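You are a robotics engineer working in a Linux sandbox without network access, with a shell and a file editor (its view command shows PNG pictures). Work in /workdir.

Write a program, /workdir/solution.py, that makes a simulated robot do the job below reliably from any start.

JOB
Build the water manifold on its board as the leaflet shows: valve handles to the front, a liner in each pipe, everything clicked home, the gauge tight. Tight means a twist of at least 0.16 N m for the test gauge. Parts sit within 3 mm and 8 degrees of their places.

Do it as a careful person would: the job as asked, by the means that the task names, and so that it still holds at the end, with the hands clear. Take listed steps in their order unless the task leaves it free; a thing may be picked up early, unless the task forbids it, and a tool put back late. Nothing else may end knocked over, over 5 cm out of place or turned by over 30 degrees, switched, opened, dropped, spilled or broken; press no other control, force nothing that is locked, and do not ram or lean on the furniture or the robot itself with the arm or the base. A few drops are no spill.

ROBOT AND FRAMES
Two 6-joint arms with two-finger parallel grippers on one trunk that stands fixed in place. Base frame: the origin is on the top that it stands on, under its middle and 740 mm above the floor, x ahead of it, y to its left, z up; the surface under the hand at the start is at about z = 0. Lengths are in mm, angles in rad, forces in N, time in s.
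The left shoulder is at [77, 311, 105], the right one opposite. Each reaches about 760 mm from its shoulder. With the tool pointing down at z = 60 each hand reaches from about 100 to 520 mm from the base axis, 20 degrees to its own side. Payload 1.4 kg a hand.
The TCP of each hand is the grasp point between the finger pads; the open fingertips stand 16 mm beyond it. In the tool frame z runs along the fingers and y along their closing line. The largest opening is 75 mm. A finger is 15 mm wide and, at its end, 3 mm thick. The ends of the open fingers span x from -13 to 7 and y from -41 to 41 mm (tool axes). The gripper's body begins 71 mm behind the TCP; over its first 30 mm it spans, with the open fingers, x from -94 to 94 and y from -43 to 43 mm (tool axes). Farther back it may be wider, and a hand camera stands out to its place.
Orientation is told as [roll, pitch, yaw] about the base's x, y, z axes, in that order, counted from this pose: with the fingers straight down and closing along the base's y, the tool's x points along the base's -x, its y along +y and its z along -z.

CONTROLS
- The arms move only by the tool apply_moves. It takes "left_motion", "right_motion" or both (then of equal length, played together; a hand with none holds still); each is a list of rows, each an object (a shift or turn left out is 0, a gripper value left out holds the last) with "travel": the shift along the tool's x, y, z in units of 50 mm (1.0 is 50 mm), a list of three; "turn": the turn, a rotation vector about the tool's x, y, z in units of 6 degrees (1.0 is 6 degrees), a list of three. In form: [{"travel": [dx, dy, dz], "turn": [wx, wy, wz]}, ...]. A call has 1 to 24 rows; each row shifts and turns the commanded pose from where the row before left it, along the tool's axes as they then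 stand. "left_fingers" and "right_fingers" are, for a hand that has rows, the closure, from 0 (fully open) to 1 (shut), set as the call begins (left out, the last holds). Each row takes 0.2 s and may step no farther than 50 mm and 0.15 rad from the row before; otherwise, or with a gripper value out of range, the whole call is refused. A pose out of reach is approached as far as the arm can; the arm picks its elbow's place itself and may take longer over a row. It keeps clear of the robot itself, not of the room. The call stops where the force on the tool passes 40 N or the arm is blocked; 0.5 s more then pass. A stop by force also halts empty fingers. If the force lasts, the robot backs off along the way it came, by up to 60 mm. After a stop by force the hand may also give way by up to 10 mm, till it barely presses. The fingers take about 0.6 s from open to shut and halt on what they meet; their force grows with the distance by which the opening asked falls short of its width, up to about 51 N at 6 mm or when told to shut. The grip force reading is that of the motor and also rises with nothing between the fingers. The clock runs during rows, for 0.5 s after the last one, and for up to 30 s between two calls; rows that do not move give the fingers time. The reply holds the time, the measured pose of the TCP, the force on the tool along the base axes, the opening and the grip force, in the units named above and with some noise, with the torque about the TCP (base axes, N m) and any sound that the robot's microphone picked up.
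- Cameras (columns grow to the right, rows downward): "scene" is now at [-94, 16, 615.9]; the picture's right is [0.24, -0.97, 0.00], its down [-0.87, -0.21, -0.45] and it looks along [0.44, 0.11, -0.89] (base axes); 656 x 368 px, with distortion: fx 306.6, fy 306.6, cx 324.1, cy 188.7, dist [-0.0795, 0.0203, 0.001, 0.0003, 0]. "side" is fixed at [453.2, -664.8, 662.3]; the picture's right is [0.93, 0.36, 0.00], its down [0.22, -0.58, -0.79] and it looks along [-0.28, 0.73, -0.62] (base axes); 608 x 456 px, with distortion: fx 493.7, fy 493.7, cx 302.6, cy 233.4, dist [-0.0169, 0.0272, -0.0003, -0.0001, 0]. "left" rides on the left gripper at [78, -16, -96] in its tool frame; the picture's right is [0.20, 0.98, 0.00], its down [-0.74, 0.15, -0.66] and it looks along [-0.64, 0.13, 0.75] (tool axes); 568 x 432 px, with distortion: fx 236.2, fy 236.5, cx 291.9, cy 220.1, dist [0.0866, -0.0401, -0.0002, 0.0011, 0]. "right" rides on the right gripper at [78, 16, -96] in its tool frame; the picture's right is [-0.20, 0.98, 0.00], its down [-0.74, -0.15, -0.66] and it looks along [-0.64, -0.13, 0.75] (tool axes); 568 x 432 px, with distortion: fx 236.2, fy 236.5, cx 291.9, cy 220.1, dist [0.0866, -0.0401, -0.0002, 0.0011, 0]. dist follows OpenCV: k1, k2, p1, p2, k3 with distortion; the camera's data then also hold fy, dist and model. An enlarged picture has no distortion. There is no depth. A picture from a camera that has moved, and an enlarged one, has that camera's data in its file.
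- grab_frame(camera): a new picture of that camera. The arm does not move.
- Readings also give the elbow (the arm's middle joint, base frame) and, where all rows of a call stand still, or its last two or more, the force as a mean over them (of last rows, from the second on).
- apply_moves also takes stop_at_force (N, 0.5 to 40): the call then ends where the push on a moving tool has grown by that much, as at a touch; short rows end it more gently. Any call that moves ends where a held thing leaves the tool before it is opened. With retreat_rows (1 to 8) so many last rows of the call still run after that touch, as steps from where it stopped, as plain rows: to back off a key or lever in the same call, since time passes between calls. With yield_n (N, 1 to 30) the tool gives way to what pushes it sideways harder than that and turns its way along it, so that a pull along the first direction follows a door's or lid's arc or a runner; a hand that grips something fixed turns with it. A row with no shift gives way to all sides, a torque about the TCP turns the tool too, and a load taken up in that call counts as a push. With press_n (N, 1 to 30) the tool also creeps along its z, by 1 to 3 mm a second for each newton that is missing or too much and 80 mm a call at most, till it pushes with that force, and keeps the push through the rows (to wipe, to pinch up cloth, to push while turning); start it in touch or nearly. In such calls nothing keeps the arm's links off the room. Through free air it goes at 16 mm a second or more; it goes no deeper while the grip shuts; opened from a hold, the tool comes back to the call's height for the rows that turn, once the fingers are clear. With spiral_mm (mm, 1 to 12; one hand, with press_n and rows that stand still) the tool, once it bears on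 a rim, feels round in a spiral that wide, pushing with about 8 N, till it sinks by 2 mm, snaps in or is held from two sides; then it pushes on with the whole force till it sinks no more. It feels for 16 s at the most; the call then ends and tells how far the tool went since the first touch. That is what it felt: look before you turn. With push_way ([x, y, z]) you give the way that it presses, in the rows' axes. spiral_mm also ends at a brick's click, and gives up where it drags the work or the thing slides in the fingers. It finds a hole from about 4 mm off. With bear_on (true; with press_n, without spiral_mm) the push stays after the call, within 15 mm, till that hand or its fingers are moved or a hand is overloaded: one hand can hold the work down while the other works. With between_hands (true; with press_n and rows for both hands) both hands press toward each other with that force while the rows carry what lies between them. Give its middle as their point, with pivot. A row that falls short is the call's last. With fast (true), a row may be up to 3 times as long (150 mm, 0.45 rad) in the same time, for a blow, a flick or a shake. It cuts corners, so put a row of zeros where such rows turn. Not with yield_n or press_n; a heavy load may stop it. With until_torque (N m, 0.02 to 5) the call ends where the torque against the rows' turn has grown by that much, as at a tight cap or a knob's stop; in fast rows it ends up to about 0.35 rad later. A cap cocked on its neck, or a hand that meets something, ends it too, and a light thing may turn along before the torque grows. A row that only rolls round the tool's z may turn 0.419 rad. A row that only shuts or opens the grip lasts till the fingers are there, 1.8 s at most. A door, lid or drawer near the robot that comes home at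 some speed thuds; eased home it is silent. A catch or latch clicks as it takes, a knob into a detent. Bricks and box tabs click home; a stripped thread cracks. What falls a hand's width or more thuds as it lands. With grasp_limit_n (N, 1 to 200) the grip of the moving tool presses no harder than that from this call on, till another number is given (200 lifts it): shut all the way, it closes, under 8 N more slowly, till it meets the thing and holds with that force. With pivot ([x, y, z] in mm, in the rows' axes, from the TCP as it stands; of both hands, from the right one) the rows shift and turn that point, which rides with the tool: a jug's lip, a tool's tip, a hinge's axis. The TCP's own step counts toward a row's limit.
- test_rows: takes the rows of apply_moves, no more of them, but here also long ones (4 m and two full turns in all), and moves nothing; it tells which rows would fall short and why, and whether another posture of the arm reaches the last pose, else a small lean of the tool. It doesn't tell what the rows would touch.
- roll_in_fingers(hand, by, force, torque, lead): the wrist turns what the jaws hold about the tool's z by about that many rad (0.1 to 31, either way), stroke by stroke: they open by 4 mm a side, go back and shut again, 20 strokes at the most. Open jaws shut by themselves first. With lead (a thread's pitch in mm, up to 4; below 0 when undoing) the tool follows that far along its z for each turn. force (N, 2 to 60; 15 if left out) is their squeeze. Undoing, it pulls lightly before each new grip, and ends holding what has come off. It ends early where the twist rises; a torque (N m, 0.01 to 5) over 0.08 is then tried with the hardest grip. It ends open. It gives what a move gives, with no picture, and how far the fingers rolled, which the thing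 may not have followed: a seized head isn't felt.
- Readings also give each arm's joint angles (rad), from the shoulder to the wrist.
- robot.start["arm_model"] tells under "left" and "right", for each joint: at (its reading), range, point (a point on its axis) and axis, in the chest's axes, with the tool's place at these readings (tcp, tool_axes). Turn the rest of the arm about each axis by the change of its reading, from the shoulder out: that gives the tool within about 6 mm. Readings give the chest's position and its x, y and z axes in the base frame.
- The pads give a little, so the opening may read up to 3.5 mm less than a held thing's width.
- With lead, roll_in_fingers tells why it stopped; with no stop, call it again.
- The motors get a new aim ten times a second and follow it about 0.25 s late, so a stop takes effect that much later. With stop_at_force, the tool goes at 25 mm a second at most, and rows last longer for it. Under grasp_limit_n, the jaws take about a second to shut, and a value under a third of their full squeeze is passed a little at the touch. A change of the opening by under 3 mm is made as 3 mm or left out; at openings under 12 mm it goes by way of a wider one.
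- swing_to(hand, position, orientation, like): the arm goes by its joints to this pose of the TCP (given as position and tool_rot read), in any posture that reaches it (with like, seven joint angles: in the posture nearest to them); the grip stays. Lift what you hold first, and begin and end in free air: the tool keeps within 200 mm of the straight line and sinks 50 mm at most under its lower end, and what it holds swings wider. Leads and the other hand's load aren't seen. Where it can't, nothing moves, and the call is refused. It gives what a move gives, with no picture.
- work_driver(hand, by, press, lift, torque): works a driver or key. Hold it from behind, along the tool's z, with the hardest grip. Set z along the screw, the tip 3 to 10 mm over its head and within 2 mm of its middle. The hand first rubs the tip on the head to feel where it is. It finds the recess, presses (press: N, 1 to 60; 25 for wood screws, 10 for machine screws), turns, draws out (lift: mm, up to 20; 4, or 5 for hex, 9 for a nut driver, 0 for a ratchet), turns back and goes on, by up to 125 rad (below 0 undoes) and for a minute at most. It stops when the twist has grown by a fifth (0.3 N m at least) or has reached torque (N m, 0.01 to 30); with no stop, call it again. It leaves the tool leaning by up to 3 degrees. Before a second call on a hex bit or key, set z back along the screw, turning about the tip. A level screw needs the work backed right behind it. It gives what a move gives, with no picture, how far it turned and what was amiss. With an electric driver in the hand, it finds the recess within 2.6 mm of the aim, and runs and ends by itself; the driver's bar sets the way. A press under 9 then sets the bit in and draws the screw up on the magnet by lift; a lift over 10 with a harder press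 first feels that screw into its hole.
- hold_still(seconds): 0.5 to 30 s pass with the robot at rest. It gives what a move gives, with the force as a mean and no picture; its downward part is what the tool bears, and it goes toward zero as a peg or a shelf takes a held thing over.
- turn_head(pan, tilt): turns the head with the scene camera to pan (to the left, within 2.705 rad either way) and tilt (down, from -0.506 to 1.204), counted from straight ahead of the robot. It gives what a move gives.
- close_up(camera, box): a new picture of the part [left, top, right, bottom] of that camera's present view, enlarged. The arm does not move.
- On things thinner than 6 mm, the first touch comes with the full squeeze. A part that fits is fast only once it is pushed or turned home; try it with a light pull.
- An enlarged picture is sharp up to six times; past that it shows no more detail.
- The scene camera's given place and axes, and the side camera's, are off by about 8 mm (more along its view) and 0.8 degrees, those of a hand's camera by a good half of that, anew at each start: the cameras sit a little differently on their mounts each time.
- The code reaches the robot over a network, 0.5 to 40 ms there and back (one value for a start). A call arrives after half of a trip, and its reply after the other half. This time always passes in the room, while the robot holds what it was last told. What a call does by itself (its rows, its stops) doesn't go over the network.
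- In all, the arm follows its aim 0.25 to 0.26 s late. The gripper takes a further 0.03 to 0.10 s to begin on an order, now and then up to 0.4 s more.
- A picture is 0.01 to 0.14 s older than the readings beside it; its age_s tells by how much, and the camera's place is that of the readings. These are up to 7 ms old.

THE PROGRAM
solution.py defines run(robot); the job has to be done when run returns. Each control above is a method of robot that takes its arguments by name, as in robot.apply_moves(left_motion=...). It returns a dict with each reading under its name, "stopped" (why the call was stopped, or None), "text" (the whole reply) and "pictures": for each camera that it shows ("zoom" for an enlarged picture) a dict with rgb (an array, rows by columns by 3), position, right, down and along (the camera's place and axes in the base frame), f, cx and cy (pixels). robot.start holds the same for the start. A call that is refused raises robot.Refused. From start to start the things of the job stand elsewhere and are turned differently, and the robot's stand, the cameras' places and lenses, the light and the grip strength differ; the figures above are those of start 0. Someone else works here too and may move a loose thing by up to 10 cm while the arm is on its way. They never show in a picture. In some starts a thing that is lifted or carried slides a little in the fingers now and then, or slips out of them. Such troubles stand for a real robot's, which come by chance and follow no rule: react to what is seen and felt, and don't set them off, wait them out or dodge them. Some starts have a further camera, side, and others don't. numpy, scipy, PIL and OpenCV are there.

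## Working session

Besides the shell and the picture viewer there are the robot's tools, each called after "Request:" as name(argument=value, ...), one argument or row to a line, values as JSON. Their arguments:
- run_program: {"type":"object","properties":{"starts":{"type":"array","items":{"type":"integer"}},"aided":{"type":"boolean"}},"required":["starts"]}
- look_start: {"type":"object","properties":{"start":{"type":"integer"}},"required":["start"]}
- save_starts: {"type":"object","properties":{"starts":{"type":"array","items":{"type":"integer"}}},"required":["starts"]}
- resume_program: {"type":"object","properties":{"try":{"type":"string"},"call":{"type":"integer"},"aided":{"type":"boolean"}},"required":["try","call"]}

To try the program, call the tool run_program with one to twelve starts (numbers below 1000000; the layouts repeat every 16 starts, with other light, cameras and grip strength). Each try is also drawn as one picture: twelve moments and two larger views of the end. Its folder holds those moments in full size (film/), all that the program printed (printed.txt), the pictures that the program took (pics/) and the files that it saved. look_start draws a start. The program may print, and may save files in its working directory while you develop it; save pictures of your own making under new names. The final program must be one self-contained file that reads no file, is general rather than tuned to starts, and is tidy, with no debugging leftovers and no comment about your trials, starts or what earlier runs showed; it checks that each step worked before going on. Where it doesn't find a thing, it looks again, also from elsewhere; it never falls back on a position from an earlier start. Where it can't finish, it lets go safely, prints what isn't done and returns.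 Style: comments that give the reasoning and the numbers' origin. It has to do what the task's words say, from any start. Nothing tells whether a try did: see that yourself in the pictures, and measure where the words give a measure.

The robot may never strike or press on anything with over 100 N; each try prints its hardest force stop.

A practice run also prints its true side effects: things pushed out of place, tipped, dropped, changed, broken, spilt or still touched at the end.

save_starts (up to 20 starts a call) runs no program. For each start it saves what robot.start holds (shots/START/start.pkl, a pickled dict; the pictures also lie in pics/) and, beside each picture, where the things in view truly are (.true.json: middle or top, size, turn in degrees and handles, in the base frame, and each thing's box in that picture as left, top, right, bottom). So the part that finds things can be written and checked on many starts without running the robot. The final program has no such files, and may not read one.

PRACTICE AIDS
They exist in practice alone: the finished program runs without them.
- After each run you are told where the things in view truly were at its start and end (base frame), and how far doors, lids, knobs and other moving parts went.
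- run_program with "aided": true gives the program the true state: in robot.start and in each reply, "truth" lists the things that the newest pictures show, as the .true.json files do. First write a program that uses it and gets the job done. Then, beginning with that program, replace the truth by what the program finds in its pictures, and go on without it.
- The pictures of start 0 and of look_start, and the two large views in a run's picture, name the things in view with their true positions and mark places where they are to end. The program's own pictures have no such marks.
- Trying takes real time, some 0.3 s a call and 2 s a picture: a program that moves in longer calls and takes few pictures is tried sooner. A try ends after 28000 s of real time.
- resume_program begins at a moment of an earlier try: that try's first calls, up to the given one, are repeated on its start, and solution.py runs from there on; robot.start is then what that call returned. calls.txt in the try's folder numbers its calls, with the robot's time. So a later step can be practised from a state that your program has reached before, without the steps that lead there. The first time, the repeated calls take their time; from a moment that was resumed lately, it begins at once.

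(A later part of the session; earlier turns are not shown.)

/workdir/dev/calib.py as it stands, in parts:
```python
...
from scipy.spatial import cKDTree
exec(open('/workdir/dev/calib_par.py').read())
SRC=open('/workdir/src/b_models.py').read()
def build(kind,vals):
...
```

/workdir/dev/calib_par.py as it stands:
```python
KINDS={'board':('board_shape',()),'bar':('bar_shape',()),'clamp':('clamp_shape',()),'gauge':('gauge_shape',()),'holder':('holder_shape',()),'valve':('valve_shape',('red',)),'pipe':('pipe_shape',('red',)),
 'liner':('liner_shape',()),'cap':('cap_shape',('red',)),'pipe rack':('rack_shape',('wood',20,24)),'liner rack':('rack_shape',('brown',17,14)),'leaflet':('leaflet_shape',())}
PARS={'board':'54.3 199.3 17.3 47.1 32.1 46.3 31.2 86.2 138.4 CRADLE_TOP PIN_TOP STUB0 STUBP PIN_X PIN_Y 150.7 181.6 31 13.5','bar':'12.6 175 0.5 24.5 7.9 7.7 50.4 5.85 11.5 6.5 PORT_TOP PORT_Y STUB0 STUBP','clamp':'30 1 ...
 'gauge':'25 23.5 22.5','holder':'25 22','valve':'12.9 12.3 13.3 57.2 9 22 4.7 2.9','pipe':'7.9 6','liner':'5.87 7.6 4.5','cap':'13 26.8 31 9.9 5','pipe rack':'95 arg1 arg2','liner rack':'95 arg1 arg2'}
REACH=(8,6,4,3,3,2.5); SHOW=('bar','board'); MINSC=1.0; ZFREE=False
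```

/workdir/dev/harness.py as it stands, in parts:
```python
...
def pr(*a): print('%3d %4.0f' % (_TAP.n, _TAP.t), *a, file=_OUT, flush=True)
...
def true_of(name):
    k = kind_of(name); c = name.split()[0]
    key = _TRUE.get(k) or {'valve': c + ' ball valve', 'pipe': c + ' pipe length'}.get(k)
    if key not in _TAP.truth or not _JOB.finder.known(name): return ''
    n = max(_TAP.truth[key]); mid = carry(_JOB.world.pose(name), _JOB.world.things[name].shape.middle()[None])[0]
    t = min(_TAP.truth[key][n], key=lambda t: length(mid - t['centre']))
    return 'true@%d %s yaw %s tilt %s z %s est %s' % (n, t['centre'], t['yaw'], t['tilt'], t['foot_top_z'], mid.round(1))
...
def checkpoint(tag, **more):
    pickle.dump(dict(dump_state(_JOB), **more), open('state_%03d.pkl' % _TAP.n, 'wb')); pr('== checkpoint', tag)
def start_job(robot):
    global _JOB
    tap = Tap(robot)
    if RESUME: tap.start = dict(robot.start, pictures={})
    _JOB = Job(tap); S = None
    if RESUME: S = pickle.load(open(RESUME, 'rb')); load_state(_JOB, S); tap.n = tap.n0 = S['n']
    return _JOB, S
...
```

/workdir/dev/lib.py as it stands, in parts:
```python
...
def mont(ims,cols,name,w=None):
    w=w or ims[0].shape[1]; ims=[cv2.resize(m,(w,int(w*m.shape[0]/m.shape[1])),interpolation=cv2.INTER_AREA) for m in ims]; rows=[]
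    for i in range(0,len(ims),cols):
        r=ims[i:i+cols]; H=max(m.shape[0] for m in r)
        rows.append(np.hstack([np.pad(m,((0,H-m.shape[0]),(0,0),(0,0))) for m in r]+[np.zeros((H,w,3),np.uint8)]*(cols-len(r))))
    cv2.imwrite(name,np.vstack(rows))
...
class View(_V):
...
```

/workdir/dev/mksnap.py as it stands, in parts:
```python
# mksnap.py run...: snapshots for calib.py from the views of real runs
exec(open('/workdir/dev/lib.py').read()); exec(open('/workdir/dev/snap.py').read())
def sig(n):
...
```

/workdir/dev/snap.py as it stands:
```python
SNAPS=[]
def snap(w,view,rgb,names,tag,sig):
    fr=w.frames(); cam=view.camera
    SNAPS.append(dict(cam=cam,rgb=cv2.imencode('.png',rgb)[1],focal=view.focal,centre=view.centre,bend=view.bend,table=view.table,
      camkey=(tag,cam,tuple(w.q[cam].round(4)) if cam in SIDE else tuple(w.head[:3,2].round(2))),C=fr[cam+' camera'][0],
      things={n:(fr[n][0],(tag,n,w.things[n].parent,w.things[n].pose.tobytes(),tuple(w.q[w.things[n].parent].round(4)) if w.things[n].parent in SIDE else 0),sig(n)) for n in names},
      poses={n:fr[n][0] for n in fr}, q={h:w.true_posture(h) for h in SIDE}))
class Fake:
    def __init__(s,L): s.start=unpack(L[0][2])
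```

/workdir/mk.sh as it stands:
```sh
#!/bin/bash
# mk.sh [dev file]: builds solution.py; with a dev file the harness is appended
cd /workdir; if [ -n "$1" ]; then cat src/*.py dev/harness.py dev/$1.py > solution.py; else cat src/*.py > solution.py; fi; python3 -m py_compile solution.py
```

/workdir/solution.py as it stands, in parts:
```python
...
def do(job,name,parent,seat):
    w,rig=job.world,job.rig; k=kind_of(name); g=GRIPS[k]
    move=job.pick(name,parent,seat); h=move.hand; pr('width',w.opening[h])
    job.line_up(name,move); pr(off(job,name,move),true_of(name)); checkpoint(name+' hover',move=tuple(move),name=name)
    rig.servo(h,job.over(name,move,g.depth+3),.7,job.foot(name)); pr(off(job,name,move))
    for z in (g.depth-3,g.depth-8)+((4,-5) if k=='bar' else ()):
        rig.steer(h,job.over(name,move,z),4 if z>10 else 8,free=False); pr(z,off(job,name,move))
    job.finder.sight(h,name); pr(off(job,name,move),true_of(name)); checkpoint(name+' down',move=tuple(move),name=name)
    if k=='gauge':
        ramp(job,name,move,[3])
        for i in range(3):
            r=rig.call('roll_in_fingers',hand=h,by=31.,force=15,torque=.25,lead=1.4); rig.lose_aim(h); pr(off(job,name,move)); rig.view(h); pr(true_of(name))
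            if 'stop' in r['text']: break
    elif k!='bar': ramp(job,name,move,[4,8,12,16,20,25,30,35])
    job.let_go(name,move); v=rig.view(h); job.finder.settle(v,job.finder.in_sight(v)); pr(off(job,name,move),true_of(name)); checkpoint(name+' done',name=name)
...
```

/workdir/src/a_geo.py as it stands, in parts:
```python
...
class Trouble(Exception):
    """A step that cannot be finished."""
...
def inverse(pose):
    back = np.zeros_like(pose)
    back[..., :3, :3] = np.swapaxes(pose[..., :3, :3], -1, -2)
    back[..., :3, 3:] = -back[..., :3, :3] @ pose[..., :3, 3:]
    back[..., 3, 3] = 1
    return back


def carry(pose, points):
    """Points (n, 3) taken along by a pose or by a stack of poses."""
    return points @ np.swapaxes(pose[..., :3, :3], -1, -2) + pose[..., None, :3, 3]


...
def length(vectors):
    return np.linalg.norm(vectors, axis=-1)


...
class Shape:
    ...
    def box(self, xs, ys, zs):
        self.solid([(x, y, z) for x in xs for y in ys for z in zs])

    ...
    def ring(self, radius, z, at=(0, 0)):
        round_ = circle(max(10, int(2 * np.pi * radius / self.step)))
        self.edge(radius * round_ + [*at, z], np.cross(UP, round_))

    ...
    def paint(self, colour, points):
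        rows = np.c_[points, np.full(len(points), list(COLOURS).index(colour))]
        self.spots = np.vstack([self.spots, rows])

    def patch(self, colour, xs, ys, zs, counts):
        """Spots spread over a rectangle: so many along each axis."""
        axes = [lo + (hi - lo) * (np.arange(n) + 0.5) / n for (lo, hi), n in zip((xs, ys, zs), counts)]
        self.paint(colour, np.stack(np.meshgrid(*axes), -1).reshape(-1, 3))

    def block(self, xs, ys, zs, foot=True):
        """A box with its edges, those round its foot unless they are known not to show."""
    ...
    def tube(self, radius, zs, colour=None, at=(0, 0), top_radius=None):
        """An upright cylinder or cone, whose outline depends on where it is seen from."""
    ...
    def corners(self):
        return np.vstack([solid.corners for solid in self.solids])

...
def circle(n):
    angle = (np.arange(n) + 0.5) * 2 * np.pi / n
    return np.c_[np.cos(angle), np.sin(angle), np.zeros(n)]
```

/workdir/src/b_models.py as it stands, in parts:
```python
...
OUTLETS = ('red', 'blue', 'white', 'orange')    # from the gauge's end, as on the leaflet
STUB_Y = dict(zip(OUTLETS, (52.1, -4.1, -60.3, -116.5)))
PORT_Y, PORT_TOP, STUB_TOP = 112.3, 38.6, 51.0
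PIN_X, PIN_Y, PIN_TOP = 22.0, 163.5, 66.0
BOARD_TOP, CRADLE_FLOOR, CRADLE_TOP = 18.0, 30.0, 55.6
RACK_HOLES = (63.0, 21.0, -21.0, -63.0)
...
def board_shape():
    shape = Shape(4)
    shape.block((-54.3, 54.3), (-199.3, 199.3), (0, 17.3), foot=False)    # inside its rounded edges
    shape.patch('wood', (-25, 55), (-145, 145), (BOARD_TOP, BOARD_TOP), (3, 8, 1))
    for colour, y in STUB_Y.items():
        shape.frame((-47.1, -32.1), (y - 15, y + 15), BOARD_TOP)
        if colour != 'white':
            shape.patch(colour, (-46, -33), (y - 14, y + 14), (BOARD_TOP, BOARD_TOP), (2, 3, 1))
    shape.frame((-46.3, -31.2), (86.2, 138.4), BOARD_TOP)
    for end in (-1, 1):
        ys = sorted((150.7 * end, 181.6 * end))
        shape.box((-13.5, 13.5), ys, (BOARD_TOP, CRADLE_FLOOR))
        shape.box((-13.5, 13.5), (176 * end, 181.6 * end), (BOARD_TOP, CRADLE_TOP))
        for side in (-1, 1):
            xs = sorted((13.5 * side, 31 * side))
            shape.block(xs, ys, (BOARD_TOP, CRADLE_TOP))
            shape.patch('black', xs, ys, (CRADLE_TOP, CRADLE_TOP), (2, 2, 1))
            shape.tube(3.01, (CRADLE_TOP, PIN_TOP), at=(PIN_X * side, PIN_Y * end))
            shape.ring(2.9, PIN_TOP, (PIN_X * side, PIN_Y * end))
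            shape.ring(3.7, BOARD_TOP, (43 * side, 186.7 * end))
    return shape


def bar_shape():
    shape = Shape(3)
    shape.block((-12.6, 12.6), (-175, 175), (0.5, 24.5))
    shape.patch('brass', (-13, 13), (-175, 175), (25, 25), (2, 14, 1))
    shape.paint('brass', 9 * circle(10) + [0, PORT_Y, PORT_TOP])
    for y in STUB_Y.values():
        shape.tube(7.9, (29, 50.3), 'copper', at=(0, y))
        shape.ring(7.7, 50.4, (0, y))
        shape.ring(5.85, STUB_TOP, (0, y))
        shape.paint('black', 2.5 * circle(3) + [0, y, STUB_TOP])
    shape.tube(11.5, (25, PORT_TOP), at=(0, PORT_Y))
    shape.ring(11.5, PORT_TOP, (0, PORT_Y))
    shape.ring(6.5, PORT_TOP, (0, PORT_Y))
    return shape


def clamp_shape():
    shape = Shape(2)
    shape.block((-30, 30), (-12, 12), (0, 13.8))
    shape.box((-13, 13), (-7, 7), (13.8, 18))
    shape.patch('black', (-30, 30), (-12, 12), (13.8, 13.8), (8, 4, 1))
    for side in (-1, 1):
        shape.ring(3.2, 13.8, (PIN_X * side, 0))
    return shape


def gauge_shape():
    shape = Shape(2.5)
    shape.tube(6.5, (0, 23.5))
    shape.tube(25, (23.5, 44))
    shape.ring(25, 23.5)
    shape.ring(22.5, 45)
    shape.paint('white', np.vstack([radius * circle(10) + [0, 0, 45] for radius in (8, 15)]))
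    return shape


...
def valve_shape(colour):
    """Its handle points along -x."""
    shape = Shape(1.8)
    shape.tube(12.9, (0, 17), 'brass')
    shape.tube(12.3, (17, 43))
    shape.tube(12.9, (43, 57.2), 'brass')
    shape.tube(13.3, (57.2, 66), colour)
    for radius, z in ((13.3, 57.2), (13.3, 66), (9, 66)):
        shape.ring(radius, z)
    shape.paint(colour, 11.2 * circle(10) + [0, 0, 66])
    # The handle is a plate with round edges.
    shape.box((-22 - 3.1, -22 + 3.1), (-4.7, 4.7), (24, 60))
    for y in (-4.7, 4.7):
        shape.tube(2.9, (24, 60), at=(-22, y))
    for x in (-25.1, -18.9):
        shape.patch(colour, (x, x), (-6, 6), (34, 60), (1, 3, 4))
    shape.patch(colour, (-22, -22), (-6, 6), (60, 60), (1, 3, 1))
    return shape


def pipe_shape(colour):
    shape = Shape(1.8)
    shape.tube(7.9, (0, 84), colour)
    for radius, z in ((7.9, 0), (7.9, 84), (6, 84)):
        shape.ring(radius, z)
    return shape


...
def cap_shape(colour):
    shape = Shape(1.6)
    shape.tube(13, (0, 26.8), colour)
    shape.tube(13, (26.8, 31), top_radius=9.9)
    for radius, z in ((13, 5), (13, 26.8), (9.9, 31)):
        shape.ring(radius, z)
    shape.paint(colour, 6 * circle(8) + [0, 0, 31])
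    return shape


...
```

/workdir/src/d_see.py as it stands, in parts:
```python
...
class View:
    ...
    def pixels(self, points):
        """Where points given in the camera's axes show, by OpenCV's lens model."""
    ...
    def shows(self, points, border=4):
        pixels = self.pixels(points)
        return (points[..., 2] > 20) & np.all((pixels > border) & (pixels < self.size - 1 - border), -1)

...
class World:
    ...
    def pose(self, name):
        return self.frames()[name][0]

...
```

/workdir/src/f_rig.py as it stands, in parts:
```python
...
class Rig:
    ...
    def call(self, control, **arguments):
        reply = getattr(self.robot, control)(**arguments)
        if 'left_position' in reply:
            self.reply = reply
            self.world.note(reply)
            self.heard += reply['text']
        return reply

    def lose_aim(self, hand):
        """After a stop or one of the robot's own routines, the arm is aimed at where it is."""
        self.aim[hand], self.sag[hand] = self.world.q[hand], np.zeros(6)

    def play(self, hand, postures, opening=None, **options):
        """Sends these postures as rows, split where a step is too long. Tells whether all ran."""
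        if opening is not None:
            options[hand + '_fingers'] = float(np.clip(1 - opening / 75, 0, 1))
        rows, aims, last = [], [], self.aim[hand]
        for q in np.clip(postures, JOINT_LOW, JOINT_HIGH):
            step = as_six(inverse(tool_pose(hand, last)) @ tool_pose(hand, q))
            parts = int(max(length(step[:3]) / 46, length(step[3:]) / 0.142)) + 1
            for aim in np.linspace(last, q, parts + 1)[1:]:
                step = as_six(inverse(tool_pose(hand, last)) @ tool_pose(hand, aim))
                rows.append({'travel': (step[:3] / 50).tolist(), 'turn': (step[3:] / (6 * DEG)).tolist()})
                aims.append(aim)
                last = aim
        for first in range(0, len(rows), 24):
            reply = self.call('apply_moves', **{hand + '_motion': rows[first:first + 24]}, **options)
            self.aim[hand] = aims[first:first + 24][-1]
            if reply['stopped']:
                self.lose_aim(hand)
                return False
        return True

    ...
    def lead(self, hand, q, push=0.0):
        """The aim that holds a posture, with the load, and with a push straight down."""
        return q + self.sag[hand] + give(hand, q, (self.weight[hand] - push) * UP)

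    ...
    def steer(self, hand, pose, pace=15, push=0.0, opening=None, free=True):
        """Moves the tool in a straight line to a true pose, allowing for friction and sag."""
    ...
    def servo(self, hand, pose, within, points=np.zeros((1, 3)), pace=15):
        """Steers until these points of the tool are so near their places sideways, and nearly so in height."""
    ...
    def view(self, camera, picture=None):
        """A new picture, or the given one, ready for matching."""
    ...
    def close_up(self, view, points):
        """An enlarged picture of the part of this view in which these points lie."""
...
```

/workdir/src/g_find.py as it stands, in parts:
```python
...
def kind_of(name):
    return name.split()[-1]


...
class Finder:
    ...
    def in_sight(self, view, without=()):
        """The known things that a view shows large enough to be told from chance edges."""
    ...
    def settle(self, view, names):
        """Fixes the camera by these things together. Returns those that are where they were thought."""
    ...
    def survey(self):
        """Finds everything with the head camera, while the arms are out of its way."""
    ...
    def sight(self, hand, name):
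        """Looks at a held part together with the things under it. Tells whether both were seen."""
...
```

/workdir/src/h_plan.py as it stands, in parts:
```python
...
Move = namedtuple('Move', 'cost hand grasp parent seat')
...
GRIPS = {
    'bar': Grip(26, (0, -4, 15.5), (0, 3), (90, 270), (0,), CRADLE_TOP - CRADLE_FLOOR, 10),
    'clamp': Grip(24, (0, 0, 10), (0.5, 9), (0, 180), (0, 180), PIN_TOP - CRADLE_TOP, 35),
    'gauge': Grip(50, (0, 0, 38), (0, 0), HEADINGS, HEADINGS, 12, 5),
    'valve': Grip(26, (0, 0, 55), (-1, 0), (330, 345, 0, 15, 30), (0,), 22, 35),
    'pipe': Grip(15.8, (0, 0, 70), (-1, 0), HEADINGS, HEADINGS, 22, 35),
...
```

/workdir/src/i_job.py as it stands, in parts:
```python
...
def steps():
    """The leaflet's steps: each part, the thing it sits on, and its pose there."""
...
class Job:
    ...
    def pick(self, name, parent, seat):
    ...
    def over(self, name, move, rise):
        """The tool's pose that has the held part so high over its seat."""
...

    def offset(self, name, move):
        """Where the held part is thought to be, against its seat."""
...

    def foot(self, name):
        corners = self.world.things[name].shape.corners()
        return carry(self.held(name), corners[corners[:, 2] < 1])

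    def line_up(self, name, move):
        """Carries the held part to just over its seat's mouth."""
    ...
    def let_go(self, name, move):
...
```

View /workdir/view/m.png

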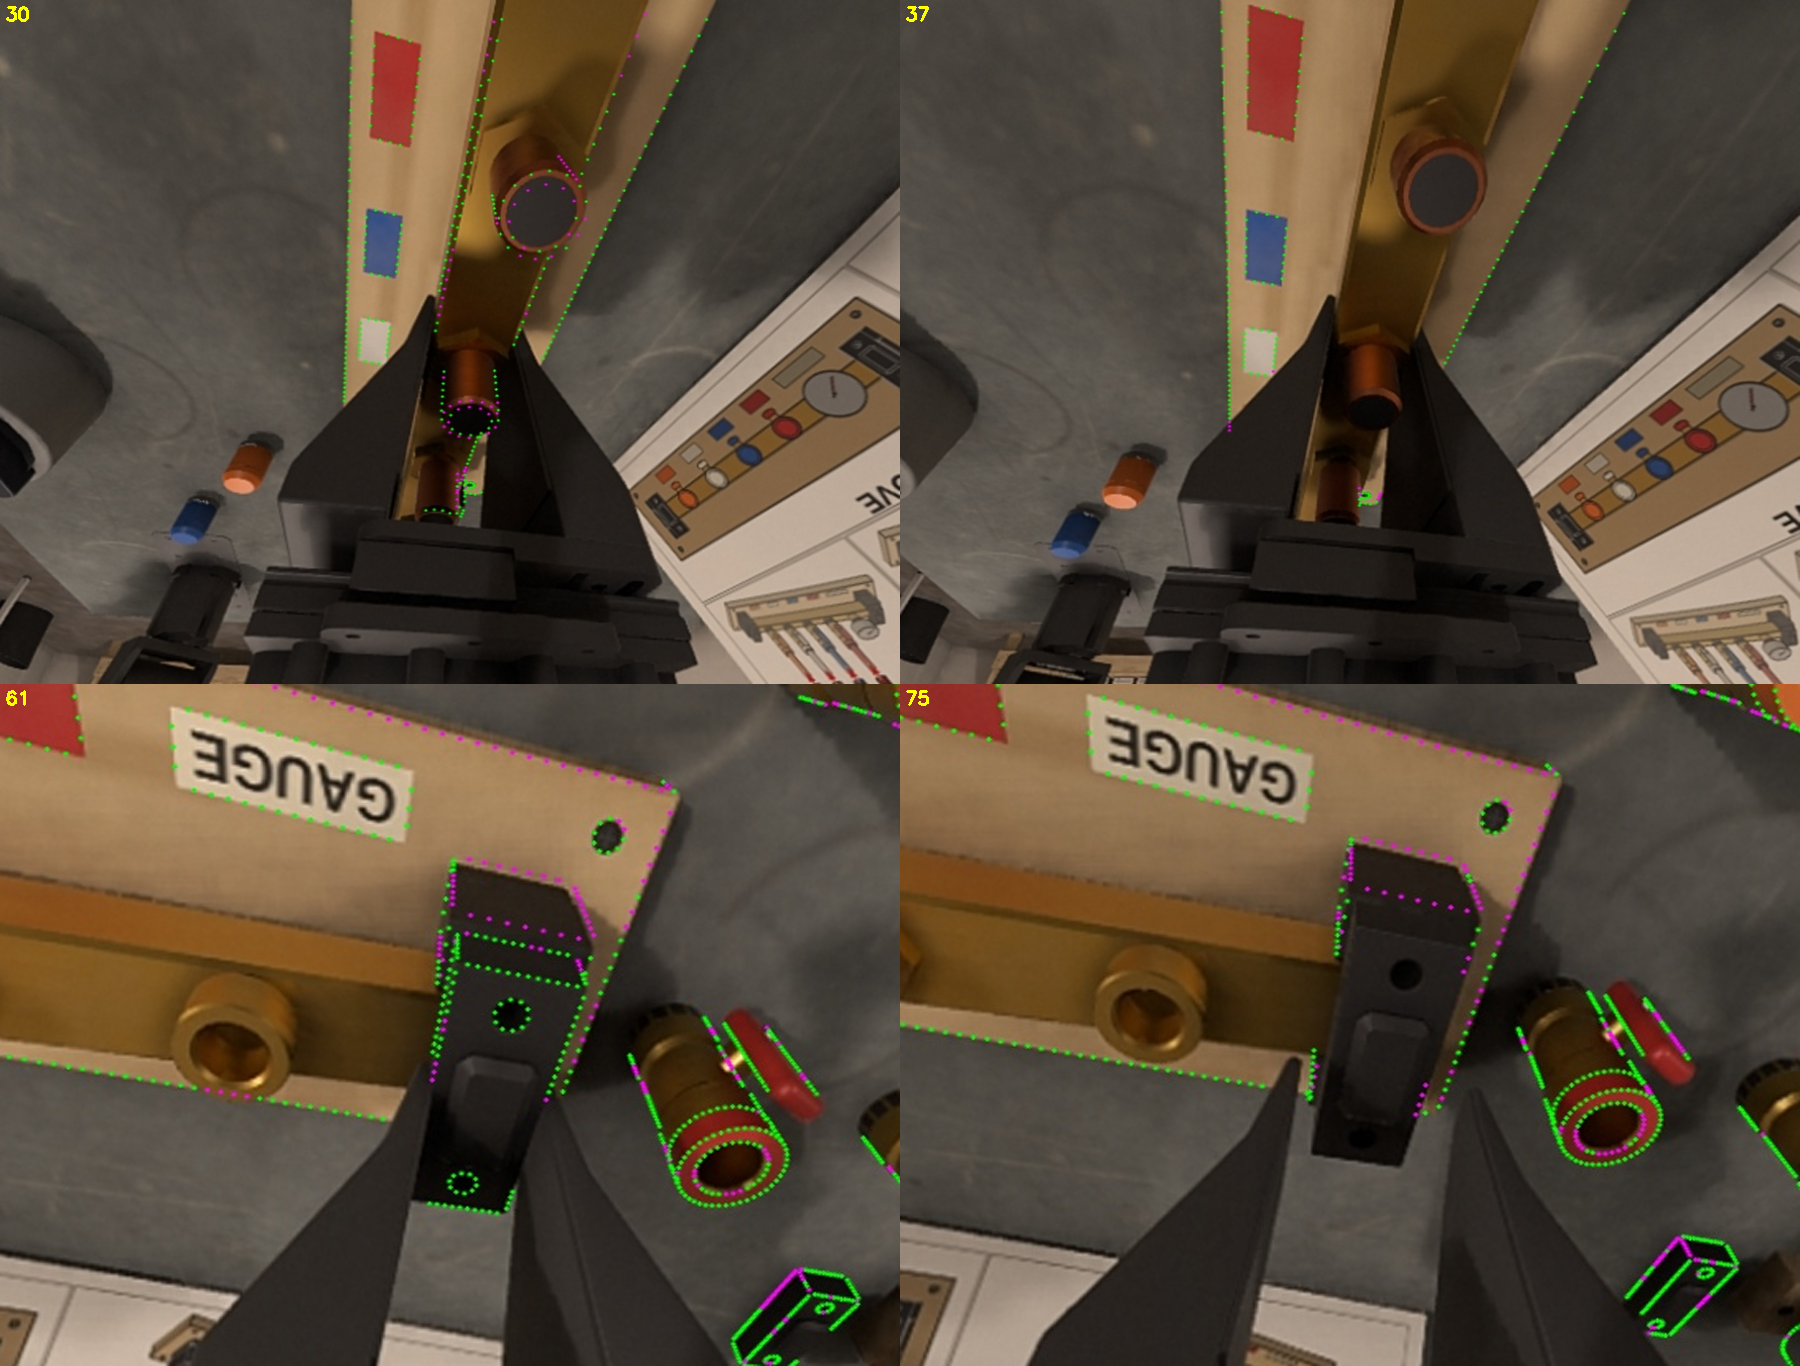

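```bash
cd /workdir && export OMP_NUM_THREADS=1 && cat > dev/crops.py <<'E'
# crops.py thing x y z half n snaps...: the n largest views of a point of a thing
exec(open('/workdir/dev/lib.py').read())
name=sys.argv[1]; P=np.array([float(a) for a in sys.argv[2:5]]); half=float(sys.argv[5]); n=int(sys.argv[6]); C=[]
for f in sys.argv[7:]:
    for i,s in enumerate(pickle.load(open(f,'rb'))):
        for nm,T in s['poses'].items():
            if not nm.endswith(name): continue
            for Q in ([P,P*[1,-1,1]] if name=='board' else [P]):
                v=View.__new__(View); v.focal,v.centre,v.bend=s['focal'],s['centre'],s['bend']; im=None
                X=carry(inverse(s['C'])@T,Q[None]); im=cv2.imdecode(s['rgb'],1); v.size=np.array(im.shape[1::-1])
                if v.shows(X,15)[0] and nm in s['things']: C.append((v.focal[0]/length(X[0]),v.pixels(X)[0],im,f'{f[4:-4]}:{i}'))
C.sort(key=lambda c:-c[0]); ims=[]
for sc,u,im,t in C[:n]:
    k=225/(half*sc); m=cv2.warpAffine(np.ascontiguousarray(im[:,:,::-1]),np.array([[k,0,225-k*u[0]],[0,k,225-k*u[1]]]),(450,450),flags=cv2.INTER_CUBIC)
    m=(255*(m/255.)**.6).astype(np.uint8); cv2.putText(m,t,(5,20),0,.6,(0,255,255),2); ims.append(m)
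mont(ims,4,'/workdir/view/m.png')
E
python3 dev/mksnap.py 010 011; python3 dev/crops.py board 0 165 50 48 12 dev/snaps2.pkl dev/snaps1.pkl
```

```text
010 11
011 10
```

View /workdir/view/m.png

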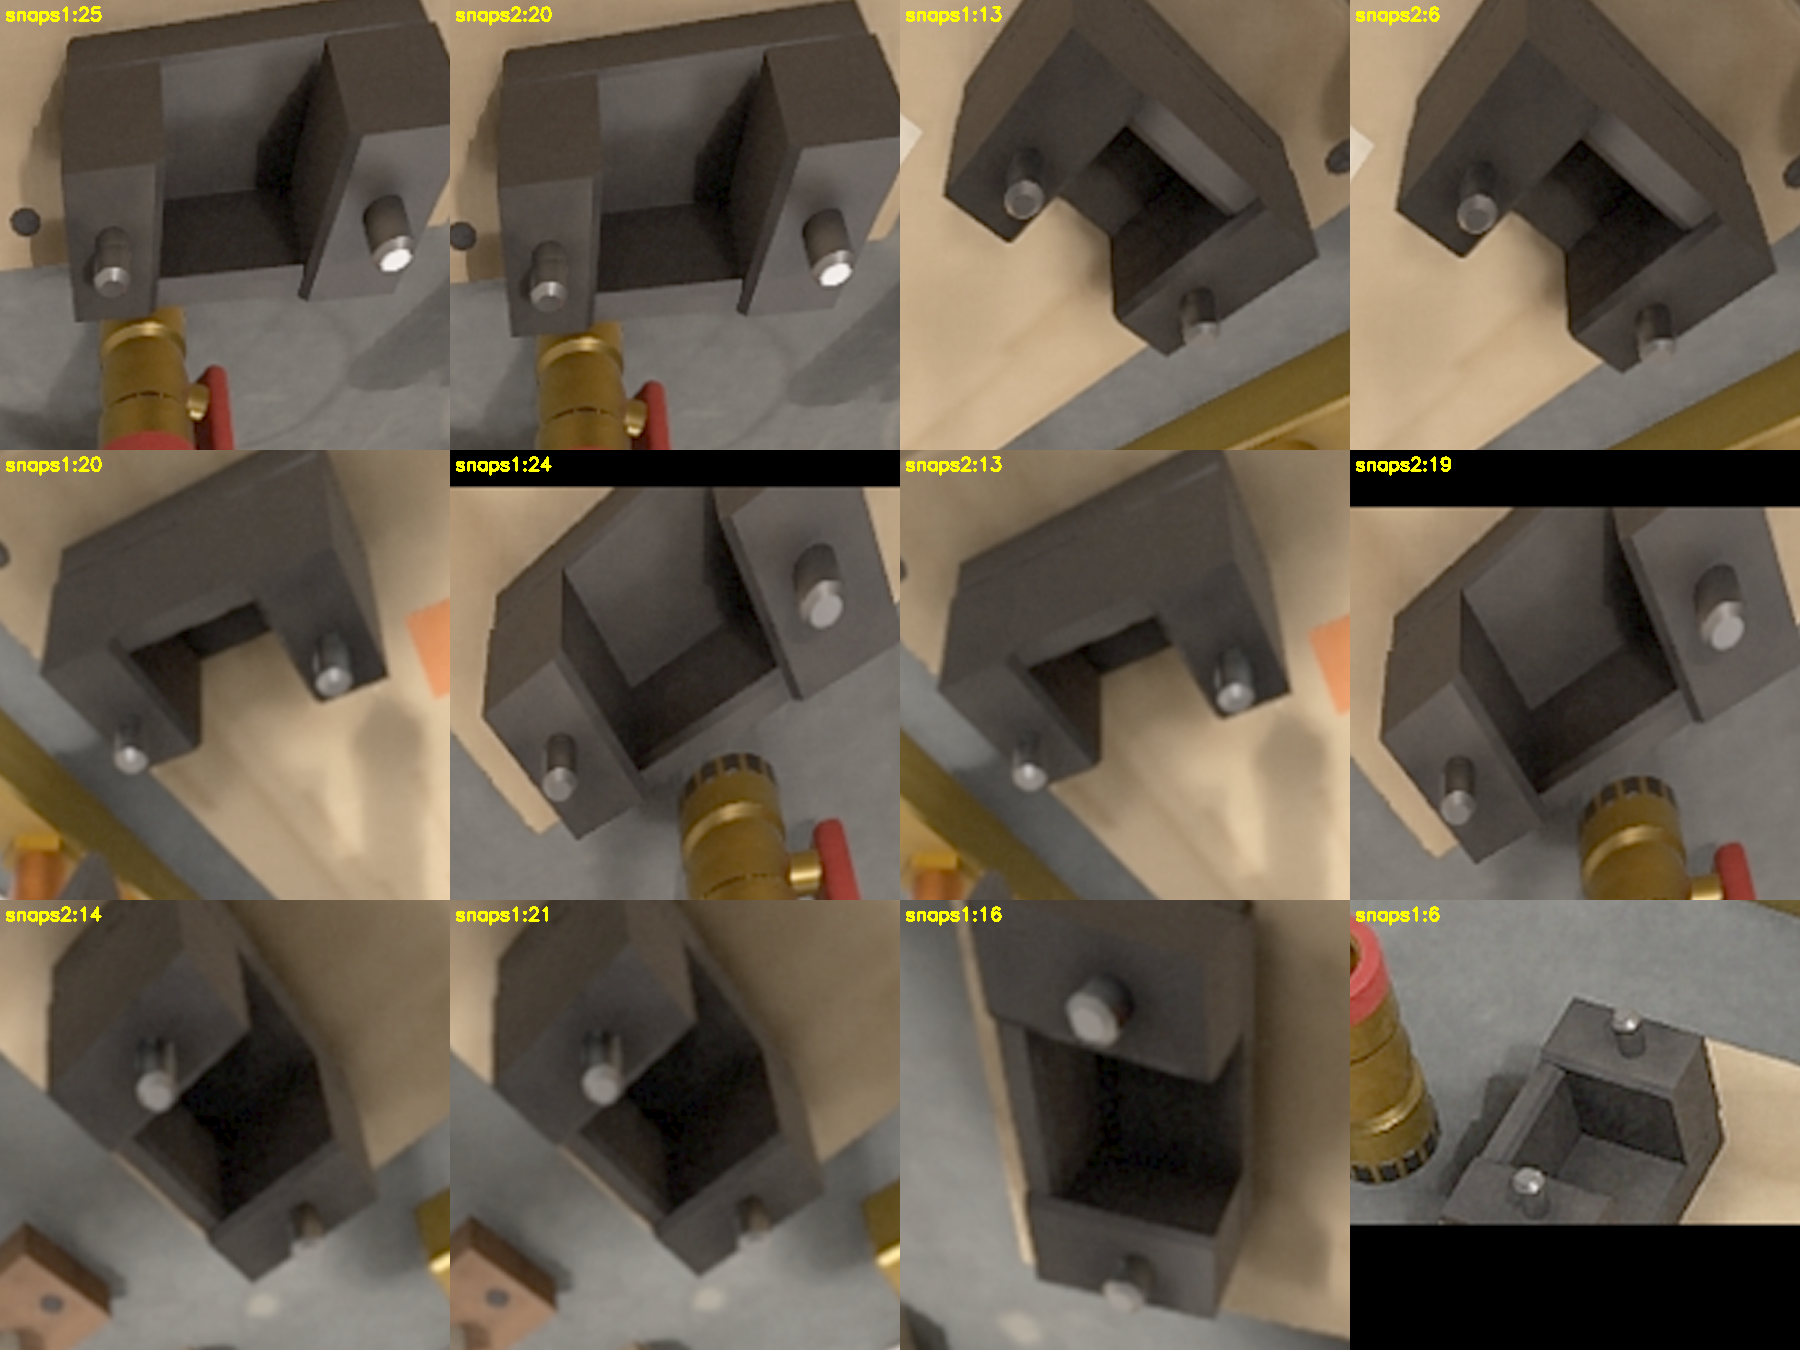

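```bash
cd /workdir && export OMP_NUM_THREADS=1 && python3 - <<'E'
import pickle
S=pickle.load(open('dev/snap_010.pkl','rb'))
for s in S:
    if 'bar' in s['things'] and s['things']['bar'][0][0,0]<0: del s['things']['bar']
pickle.dump(S,open('dev/snap_010.pkl','wb'))
def sub(f,a,b,n=1):
    s=open(f).read(); assert s.count(a)>=1,(f,a); open(f,'w').write(s.replace(a,b) if n==0 else s.replace(a,b,n))
f='src/b_models.py'
sub(f,"(52.1, -4.1, -60.3, -116.5)","(52.0, -4.0, -60.0, -116.0)")
sub(f,"112.3, 38.6, 51.0","112.0, 38.8, 51.0")
sub(f,"22.0, 163.5, 66.0","22.0, 163.0, 67.0")
sub(f,"18.0, 30.0, 55.6","18.0, 30.0, 55.7")
sub(f,"shape.block((-54.3, 54.3), (-199.3, 199.3), (0, 17.3), foot=False)    # inside its rounded edges","shape.block((-54.8, 54.8), (-199.8, 199.8), (0, 17.4), foot=False)")
sub(f,"(-47.1, -32.1)","(-47.5, -32.5)")
sub(f,"(-46.3, -31.2), (86.2, 138.4)","(-46.5, -31.5), (86, 138)")
sub(f,"""        ys = sorted((150.7 * end, 181.6 * end))
        shape.box((-13.5, 13.5), ys, (BOARD_TOP, CRADLE_FLOOR))
        shape.box((-13.5, 13.5), (176 * end, 181.6 * end), (BOARD_TOP, CRADLE_TOP))
""","""        ys = sorted((150.2 * end, 181 * end))
        shape.box((-13.5, 13.5), ys, (BOARD_TOP, CRADLE_FLOOR))
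        shape.box((-13.5, 13.5), (176 * end, 181 * end), (BOARD_TOP, 53))
""")
sub(f,"xs = sorted((13.5 * side, 31 * side))","xs = sorted((13.5 * side, 30 * side))")
sub(f,"""            shape.tube(3.01, (CRADLE_TOP, PIN_TOP), at=(PIN_X * side, PIN_Y * end))
            shape.ring(2.9, PIN_TOP, (PIN_X * side, PIN_Y * end))
""","""            shape.tube(3.01, (CRADLE_TOP, 65.5), at=(PIN_X * side, PIN_Y * end))
            shape.ring(2.9, 65.7, (PIN_X * side, PIN_Y * end))
""")
sub(f,"shape.block((-12.6, 12.6), (-175, 175), (0.5, 24.5))","shape.block((-13.05, 13.05), (-174.5, 174.5), (0.9, 24.1))")
sub(f,"""        shape.tube(7.9, (29, 50.3), 'copper', at=(0, y))
        shape.ring(7.7, 50.4, (0, y))
        shape.ring(5.85, STUB_TOP, (0, y))
        shape.paint('black', 2.5 * circle(3) + [0, y, STUB_TOP])
""","""        shape.tube(7.72, (29, 49.1), 'copper', at=(0, y))
        shape.ring(7.7, 49.1, (0, y))
        shape.ring(5.8, STUB_TOP, (0, y))
        shape.paint('black', 4.5 * circle(5) + [0, y, STUB_TOP])
        shape.paint('copper', 6.7 * circle(5) + [0, y, STUB_TOP])
""")
sub(f,"""    shape.block((-30, 30), (-12, 12), (0, 13.8))
    shape.box((-13, 13), (-7, 7), (13.8, 18))
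    shape.patch('black', (-30, 30), (-12, 12), (13.8, 13.8), (8, 4, 1))
    for side in (-1, 1):
        shape.ring(3.2, 13.8, (PIN_X * side, 0))
""","""    shape.block((-29.8, 29.8), (-11.9, 11.9), (0, 12.1))
    shape.box((-13, 13), (-7, 7), (12.1, 17))
    shape.patch('black', (-30, 30), (-12, 12), (13, 13), (8, 4, 1))
    for side in (-1, 1):
        shape.ring(3.1, 12.2, (PIN_X * side, 0))
""")
sub('src/i_job.py',"corners[corners[:, 2] < 1]","corners[corners[:, 2] < 2]")
f='dev/calib_par.py'
s=open(f).read(); a=s.index("PARS="); b=s.index("\n",a)
open(f,'w').write(s[:a]+"PARS={'board':'54.8 199.8 17.4 47.5 32.5 46.5 31.5 86 138 BOARD_TOP CRADLE_TOP 65.7 STUB0 STUBP PIN_X PIN_Y 150.2 181 30 13.5 43 186.7 3.7','bar':'13.05 174.5 0.9 24.1 7.72 7.7 49.1 5.8 11.5 6.5 PORT_TOP PORT_Y STUB0 STUBP','clamp':'29.8 11.9 12.1 12.2 3.1 PIN_X',"+s[b:])
E
python3 dev/calib.py dev/snaps2.pkl dev/snap_010.pkl dev/snap_011.pkl
```

```text
board hit 0.90 54.8->54.91(0.02) 199.8->199.87(0.07) 17.4->17.09(0.07) 47.5->47.39(0.03) 32.5->32.31(0.02) 46.5->46.45(0.03) 31.5->31.37(0.03) 86->85.80(0.06) 138->137.95(0.08) BOARD_TOP->18.61(0.07) CRADLE_TOP->56.23(0.06) 65.7->66.25(0.08) STUB0->-0.14(0.05) STUBP->-0.07(0.03) PIN_X->21.89(0.03) PIN_Y->162.81(0.06) 150.2->149.96(0.05) 181->180.88(0.06) 30->29.85(0.02) 13.5->13.34(0.03) 43->42.93(0.04) 186.7->185.84(0.07) 3.7->3.60(0.03)
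     0:0.9 1:1.0 2:0.9 3:1.0 4:0.1 5:0.5 6:0.0 7:0.8 8:1.0 9:1.0 10:1.0 11:1.0 12:1.0 13:1.0 14:1.0 15:1.0 16:1.0 17:1.0 18:1.0 19:1.0 20:1.0 21:1.0 22:1.0 23:1.0 24:1.0 25:1.0 26:1.0 27:1.0 28:1.0 30:0.7 31:1.0 32:0.8 33:0.5 34:1.0 35:0.8 36:0.8 37:0.7 38:0.0 39:0.7 40:0.8 41:0.7 42:0.9 43:1.0 44:1.0 46:0.7 48:0.9 49:0.9 50:0.8 51:0.3 52:0.2 53:0.8 54:0.8 55:1.0 56:0.5 57:0.6 58:0.8 59:0.9 60:1.0 62:1.0 63:1.0 64:0.9 65:0.4 66:0.9 67:1.0 68:0.8 69:0.9 70:0.7 71:0.1 72:0.6 73:0.7 74:0.8 75:1.0 76:1.0 78:1.0 80:0.9 81:0.9 82:0.8 83:0.6 84:0.7 85:0.1 86:0.9 87:1.0 88:0.7 89:0.5 90:0.8 91:0.9
bar hit 0.84 13.05->13.00(0.02) 174.5->174.14(0.07) 0.9->1.03(0.06) 24.1->24.14(0.04) 7.72->7.71(0.02) 7.7->7.80(0.02) 49.1->49.19(0.05) 5.8->5.80(0.03) 11.5->11.36(0.03) 6.5->6.51(0.06) PORT_TOP->38.85(0.07) PORT_Y->112.30(0.07) STUB0->0.32(0.06) STUBP->0.05(0.03)
     3:1.0 5:0.9 6:0.5 7:0.9 9:1.0 12:0.7 13:0.5 14:0.6 15:0.7 16:0.7 17:0.5 18:0.7 19:0.7 20:0.8 21:0.5 22:0.4 23:1.0 24:0.7 25:1.0 26:0.8 27:1.0 28:0.8 29:0.8 30:0.8 31:0.8
clamp hit 0.76 29.8->29.80(0.03) 11.9->11.90(0.02) 12.1->12.23(0.04) 12.2->12.46(0.06) 3.1->3.12(0.03) PIN_X->22.03(0.05)
gauge hit 0.80 25->24.81(0.05) 23.5->23.29(0.11) 22.5->22.49(0.06)
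holder hit 0.09 25->23.62(0.06) 22->21.75(0.15)
valve hit 0.84 12.9->12.85(0.02) 12.3->12.22(0.02) 13.3->13.32(0.02) 57.2->57.15(0.04) 9->9.17(0.02) 22->21.66(0.04) 4.7->5.20(0.09) 2.9->3.04(0.04)
pipe hit 0.75 7.9->7.65(0.01) 6->5.71(0.04)
liner hit 1.00 5.87->5.86(0.05) 7.6->7.62(0.03) 4.5->4.49(0.04)
cap hit 0.64 13->12.43(0.09) 26.8->27.16(0.81) 31->31.24(0.78) 9.9->9.45(0.08) 5->5.48(0.98)
pipe rack hit 0.89 95->95.00(0.05) arg1->20.08(0.03) arg2->23.74(0.05)
liner rack hit 0.90 95->95.13(0.07) arg1->17.02(0.03) arg2->13.80(0.06)
```

```bash
cd /workdir && export OMP_NUM_THREADS=1 && cat > dev/ed.py <<'E'
def sub(f,a,b,n=1):
    f='/workdir/'+f; s=open(f).read(); assert s.count(a)>=1,(f,a); open(f,'w').write(s.replace(a,b) if n==0 else s.replace(a,b,n))
def between(f,a,b,new):
    f='/workdir/'+f; s=open(f).read(); i=s.index(a); j=s.index(b,i) if b else len(s); open(f,'w').write(s[:i]+new+s[j:])
E
python3 - <<'E'
exec(open('/workdir/dev/ed.py').read())
f='src/b_models.py'
sub(f,"112.0, 38.8, 51.0","112.0, 38.9, 51.0")
sub(f,"22.0, 163.0, 67.0","22.0, 163.0, 67.5")
sub(f,"18.0, 30.0, 55.7","18.4, 30.0, 56.0")
sub(f,"(-54.8, 54.8), (-199.8, 199.8), (0, 17.4)","(-54.9, 54.9), (-199.9, 199.9), (0, 17)")
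sub(f,"(-47.5, -32.5)","(-47.4, -32.4)")
sub(f,"(-46.5, -31.5), (86, 138)","(-46.45, -31.45), (86, 138)")
sub(f,"150.2 * end","150 * end"); sub(f,"30 * side","29.9 * side"); sub(f,"65.5), at","66), at"); sub(f,"2.9, 65.7","2.9, 66.1")
sub(f,"shape.ring(3.7, BOARD_TOP, (43 * side, 186.7 * end))","shape.ring(3.6, BOARD_TOP, (43 * side, 186 * end))")
sub(f,"(-13.05, 13.05), (-174.5, 174.5), (0.9, 24.1)","(-13, 13), (-174.3, 174.3), (1, 24.1)")
sub(f,"shape.ring(7.7, 49.1,","shape.ring(7.75, 49.2,"); sub(f,"11.5","11.4",0)
sub(f,"(0, 12.1))","(0, 12.2))"); sub(f,"(12.1, 17)","(12.2, 17)"); sub(f,"3.1, 12.2,","3.1, 12.5,")
sub(f,"shape.tube(25, (23.5, 44))\n    shape.ring(25, 23.5)","shape.tube(24.8, (23.3, 44))\n    shape.ring(24.8, 23.3)")
sub(f,"((13.3, 57.2), (13.3, 66), (9, 66))","((13.3, 57.2), (13.3, 66), (9.2, 66))")
sub(f,"shape.box((-22 - 3.1, -22 + 3.1), (-4.7, 4.7), (24, 60))\n    for y in (-4.7, 4.7):\n        shape.tube(2.9, (24, 60), at=(-22, y))\n    for x in (-25.1, -18.9):",
 "shape.box((-21.7 - 3.05, -21.7 + 3.05), (-5.1, 5.1), (24, 60))\n    for y in (-5.1, 5.1):\n        shape.tube(3.05, (24, 60), at=(-21.7, y))\n    for x in (-24.8, -18.6):")
sub(f,"shape.tube(7.9, (0, 84), colour)\n    for radius, z in ((7.9, 0), (7.9, 84), (6, 84)):","shape.tube(7.8, (0, 84), colour)\n    for radius, z in ((7.8, 0), (7.8, 84), (5.8, 84)):")
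sub(f,"shape.tube(13, (0, 26.8), colour)\n    shape.tube(13, (26.8, 31), top_radius=9.9)\n    for radius, z in ((13, 5), (13, 26.8), (9.9, 31)):","shape.tube(12.7, (0, 26.8), colour)\n    shape.tube(12.7, (26.8, 31), top_radius=9.6)\n    for radius, z in ((12.7, 5), (12.7, 26.8), (9.6, 31)):")
E
cat > dev/x3.py <<'E'
def off(job,name,move):
    o=job.offset(name,move); return 'off %s'%((o*[1,1,1,1e3,1e3,1e3]).round(1))
def zoom(job,name,move):
    w=job.world; c=w.things[name].shape.corners(); pts=np.vstack([carry(w.pose(name),c),carry(w.pose(move.parent)@move.seat,c)])
    v=job.rig.view(job.hand); job.rig.close_up(v,pts)
def ramp(job,name,move,forces):
    w,rig,h=job.world,job.rig,job.hand
    q=w.q[h]; rig.heard=''
    last=0
    for f in forces:
        ok=rig.play(h,[rig.lead(h,q,g) for g in np.linspace(last,f,3)[1:]]); last=f
        pr('push',f,off(job,name,move),rig.reply[h+'_force'])
        if not ok or 'click' in rig.heard: break
    if ok: rig.play(h,[rig.lead(h,q,g) for g in np.linspace(last,2,4)[1:]])
    pr('eased',off(job,name,move))
def enter(job,name,move):
    w,rig,h=job.world,job.rig,job.hand; k=kind_of(name); g=GRIPS[k]
    for attempt in range(3):
        rig.servo(h,job.over(name,move,g.depth+2.5),.6,job.foot(name)); pr(off(job,name,move))
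        for z in (g.depth-3,g.depth-8):
            rig.steer(h,job.over(name,move,z),4,free=False); pr(z,off(job,name,move),rig.reply[h+'_force'])
        job.finder.sight(h,name); pr('in?',off(job,name,move),true_of(name))
        if job.offset(name,move)[2]<g.depth-3: return True
        zoom(job,name,move)
        if attempt==1:
            way=w.pose(h)[2,:3]*-1
            rig.call('apply_moves',**{h+'_motion':[{}]*3},press_n=8,spiral_mm=4,push_way=way.tolist()); rig.lose_aim(h)
            job.finder.sight(h,name); pr('spiral',off(job,name,move),true_of(name))
            if job.offset(name,move)[2]<g.depth-3: return True
        rig.steer(h,job.over(name,move,g.depth+5),4); job.finder.sight(h,name)
    raise Trouble('not in')
def do(job,name,parent,seat,move=None):
    w,rig=job.world,job.rig; k=kind_of(name); g=GRIPS[k]
    if not move:
        move=job.pick(name,parent,seat); pr('width',w.opening[move.hand])
        job.line_up(name,move); pr(off(job,name,move),true_of(name)); checkpoint(name+' hover',move=tuple(move),name=name)
    h=move.hand
    enter(job,name,move)
    for z in np.arange(g.depth-14,-6,-6):
        rig.steer(h,job.over(name,move,z),4,free=False); pr(z,off(job,name,move),rig.reply[h+'_force'])
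        if job.offset(name,move)[2]>z+6: break
    job.finder.sight(h,name); pr('down',off(job,name,move),true_of(name)); checkpoint(name+' down',move=tuple(move),name=name)
    if k=='gauge':
        for i in range(3):
            r=rig.call('roll_in_fingers',hand=h,by=31.,force=15,torque=.25,lead=1.4); rig.lose_aim(h); pr(off(job,name,move)); rig.view(h); pr(true_of(name))
            if 'stop' in r['text']: break
    elif k!='bar': ramp(job,name,move,[4,8,12,16,20,25,30,35])
    job.let_go(name,move); v=rig.view(h); job.finder.settle(v,job.finder.in_sight(v)); pr(off(job,name,move),true_of(name)); checkpoint(name+' done',name=name)
VERB=0; LAST=5
def run(robot):
    job,S=start_job(robot); w,rig=job.world,job.rig; todo=list(steps())[:LAST]
    try:
        if not S: job.finder.survey(); checkpoint('survey')
        elif 'name' in S:
            todo=todo[[t[0] for t in todo].index(S['name']):]
            if 'move' in S: do(job,*todo[0],Move(*S['move']))
            todo=todo[1:]
        for st in todo: do(job,*st)
    except Exception: pr(traceback.format_exc())
E
./mk.sh x3
```

```text
(no output)
```

Request:
run_program(
  starts=[0],
  aided=true,
)

```text
start 0: the program ran to its end; ended at 76 s after 46 calls; force stops 0; side effects: none; picture: runs/012_start0/film.png
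truly, at the start (base frame, mm): brass manifold bar middle [364.0, 159.0, 26.0], turned -93.0 degrees; pipe liner middle [285.0, -127.0, 18.0], turned -90.0 degrees; pipe liner middle [285.0, -169.0, 18.0], turned -90.0 degrees; pipe liner middle [285.0, -211.0, 18.0], turned -90.0 degrees; pipe liner middle [285.0, -253.0, 18.0], turned -90.0 degrees; saddle clamp middle [401.0, 497.0, 9.0], turned -92.0 degrees; saddle clamp middle [385.0, 432.0, 9.0], turned -81.0 degrees; test gauge middle [390.0, 565.0, 31.0], turned -90.0 degrees; red ball valve middle [264.0, 380.0, 33.0], turned -116.0 degrees; blue ball valve middle [109.0, 454.0, 33.0], turned -70.0 degrees; white ball valve middle [277.0, 471.0, 33.0], turned -81.0 degrees; orange ball valve middle [161.0, 371.0, 33.0], turned -114.0 degrees; red pipe length middle [360.0, -169.0, 48.0], turned -90.0 degrees; blue pipe length middle [360.0, -253.0, 48.0], turned -90.0 degrees; white pipe length middle [360.0, -127.0, 48.0], turned -90.0 degrees; orange pipe length middle [360.0, -211.0, 48.0], turned -90.0 degrees
truly, at the end (base frame, mm): brass manifold bar middle [255.0, 145.0, 56.0], turned -90.0 degrees; pipe liner middle [285.0, -127.0, 18.0], turned -90.0 degrees; pipe liner middle [285.0, -169.0, 18.0], turned -90.0 degrees; pipe liner middle [285.0, -211.0, 18.0], turned -90.0 degrees; pipe liner middle [285.0, -253.0, 18.0], turned -90.0 degrees; saddle clamp middle [401.0, 497.0, 9.0], turned -92.0 degrees; saddle clamp middle [385.0, 432.0, 9.0], turned -81.0 degrees; test gauge middle [390.0, 565.0, 31.0], turned -90.0 degrees; red ball valve middle [264.0, 380.0, 33.0], turned -116.0 degrees; blue ball valve middle [109.0, 454.0, 33.0], turned -70.0 degrees; white ball valve middle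 [277.0, 471.0, 33.0], turned -81.0 degrees; orange ball valve middle [161.0, 371.0, 33.0], turned -114.0 degrees; red pipe length middle [360.0, -169.0, 48.0], turned -90.0 degrees; blue pipe length middle [360.0, -253.0, 48.0], turned -90.0 degrees; white pipe length middle [360.0, -127.0, 48.0], turned -90.0 degrees; orange pipe length middle [360.0, -211.0, 48.0], turned -90.0 degrees
```

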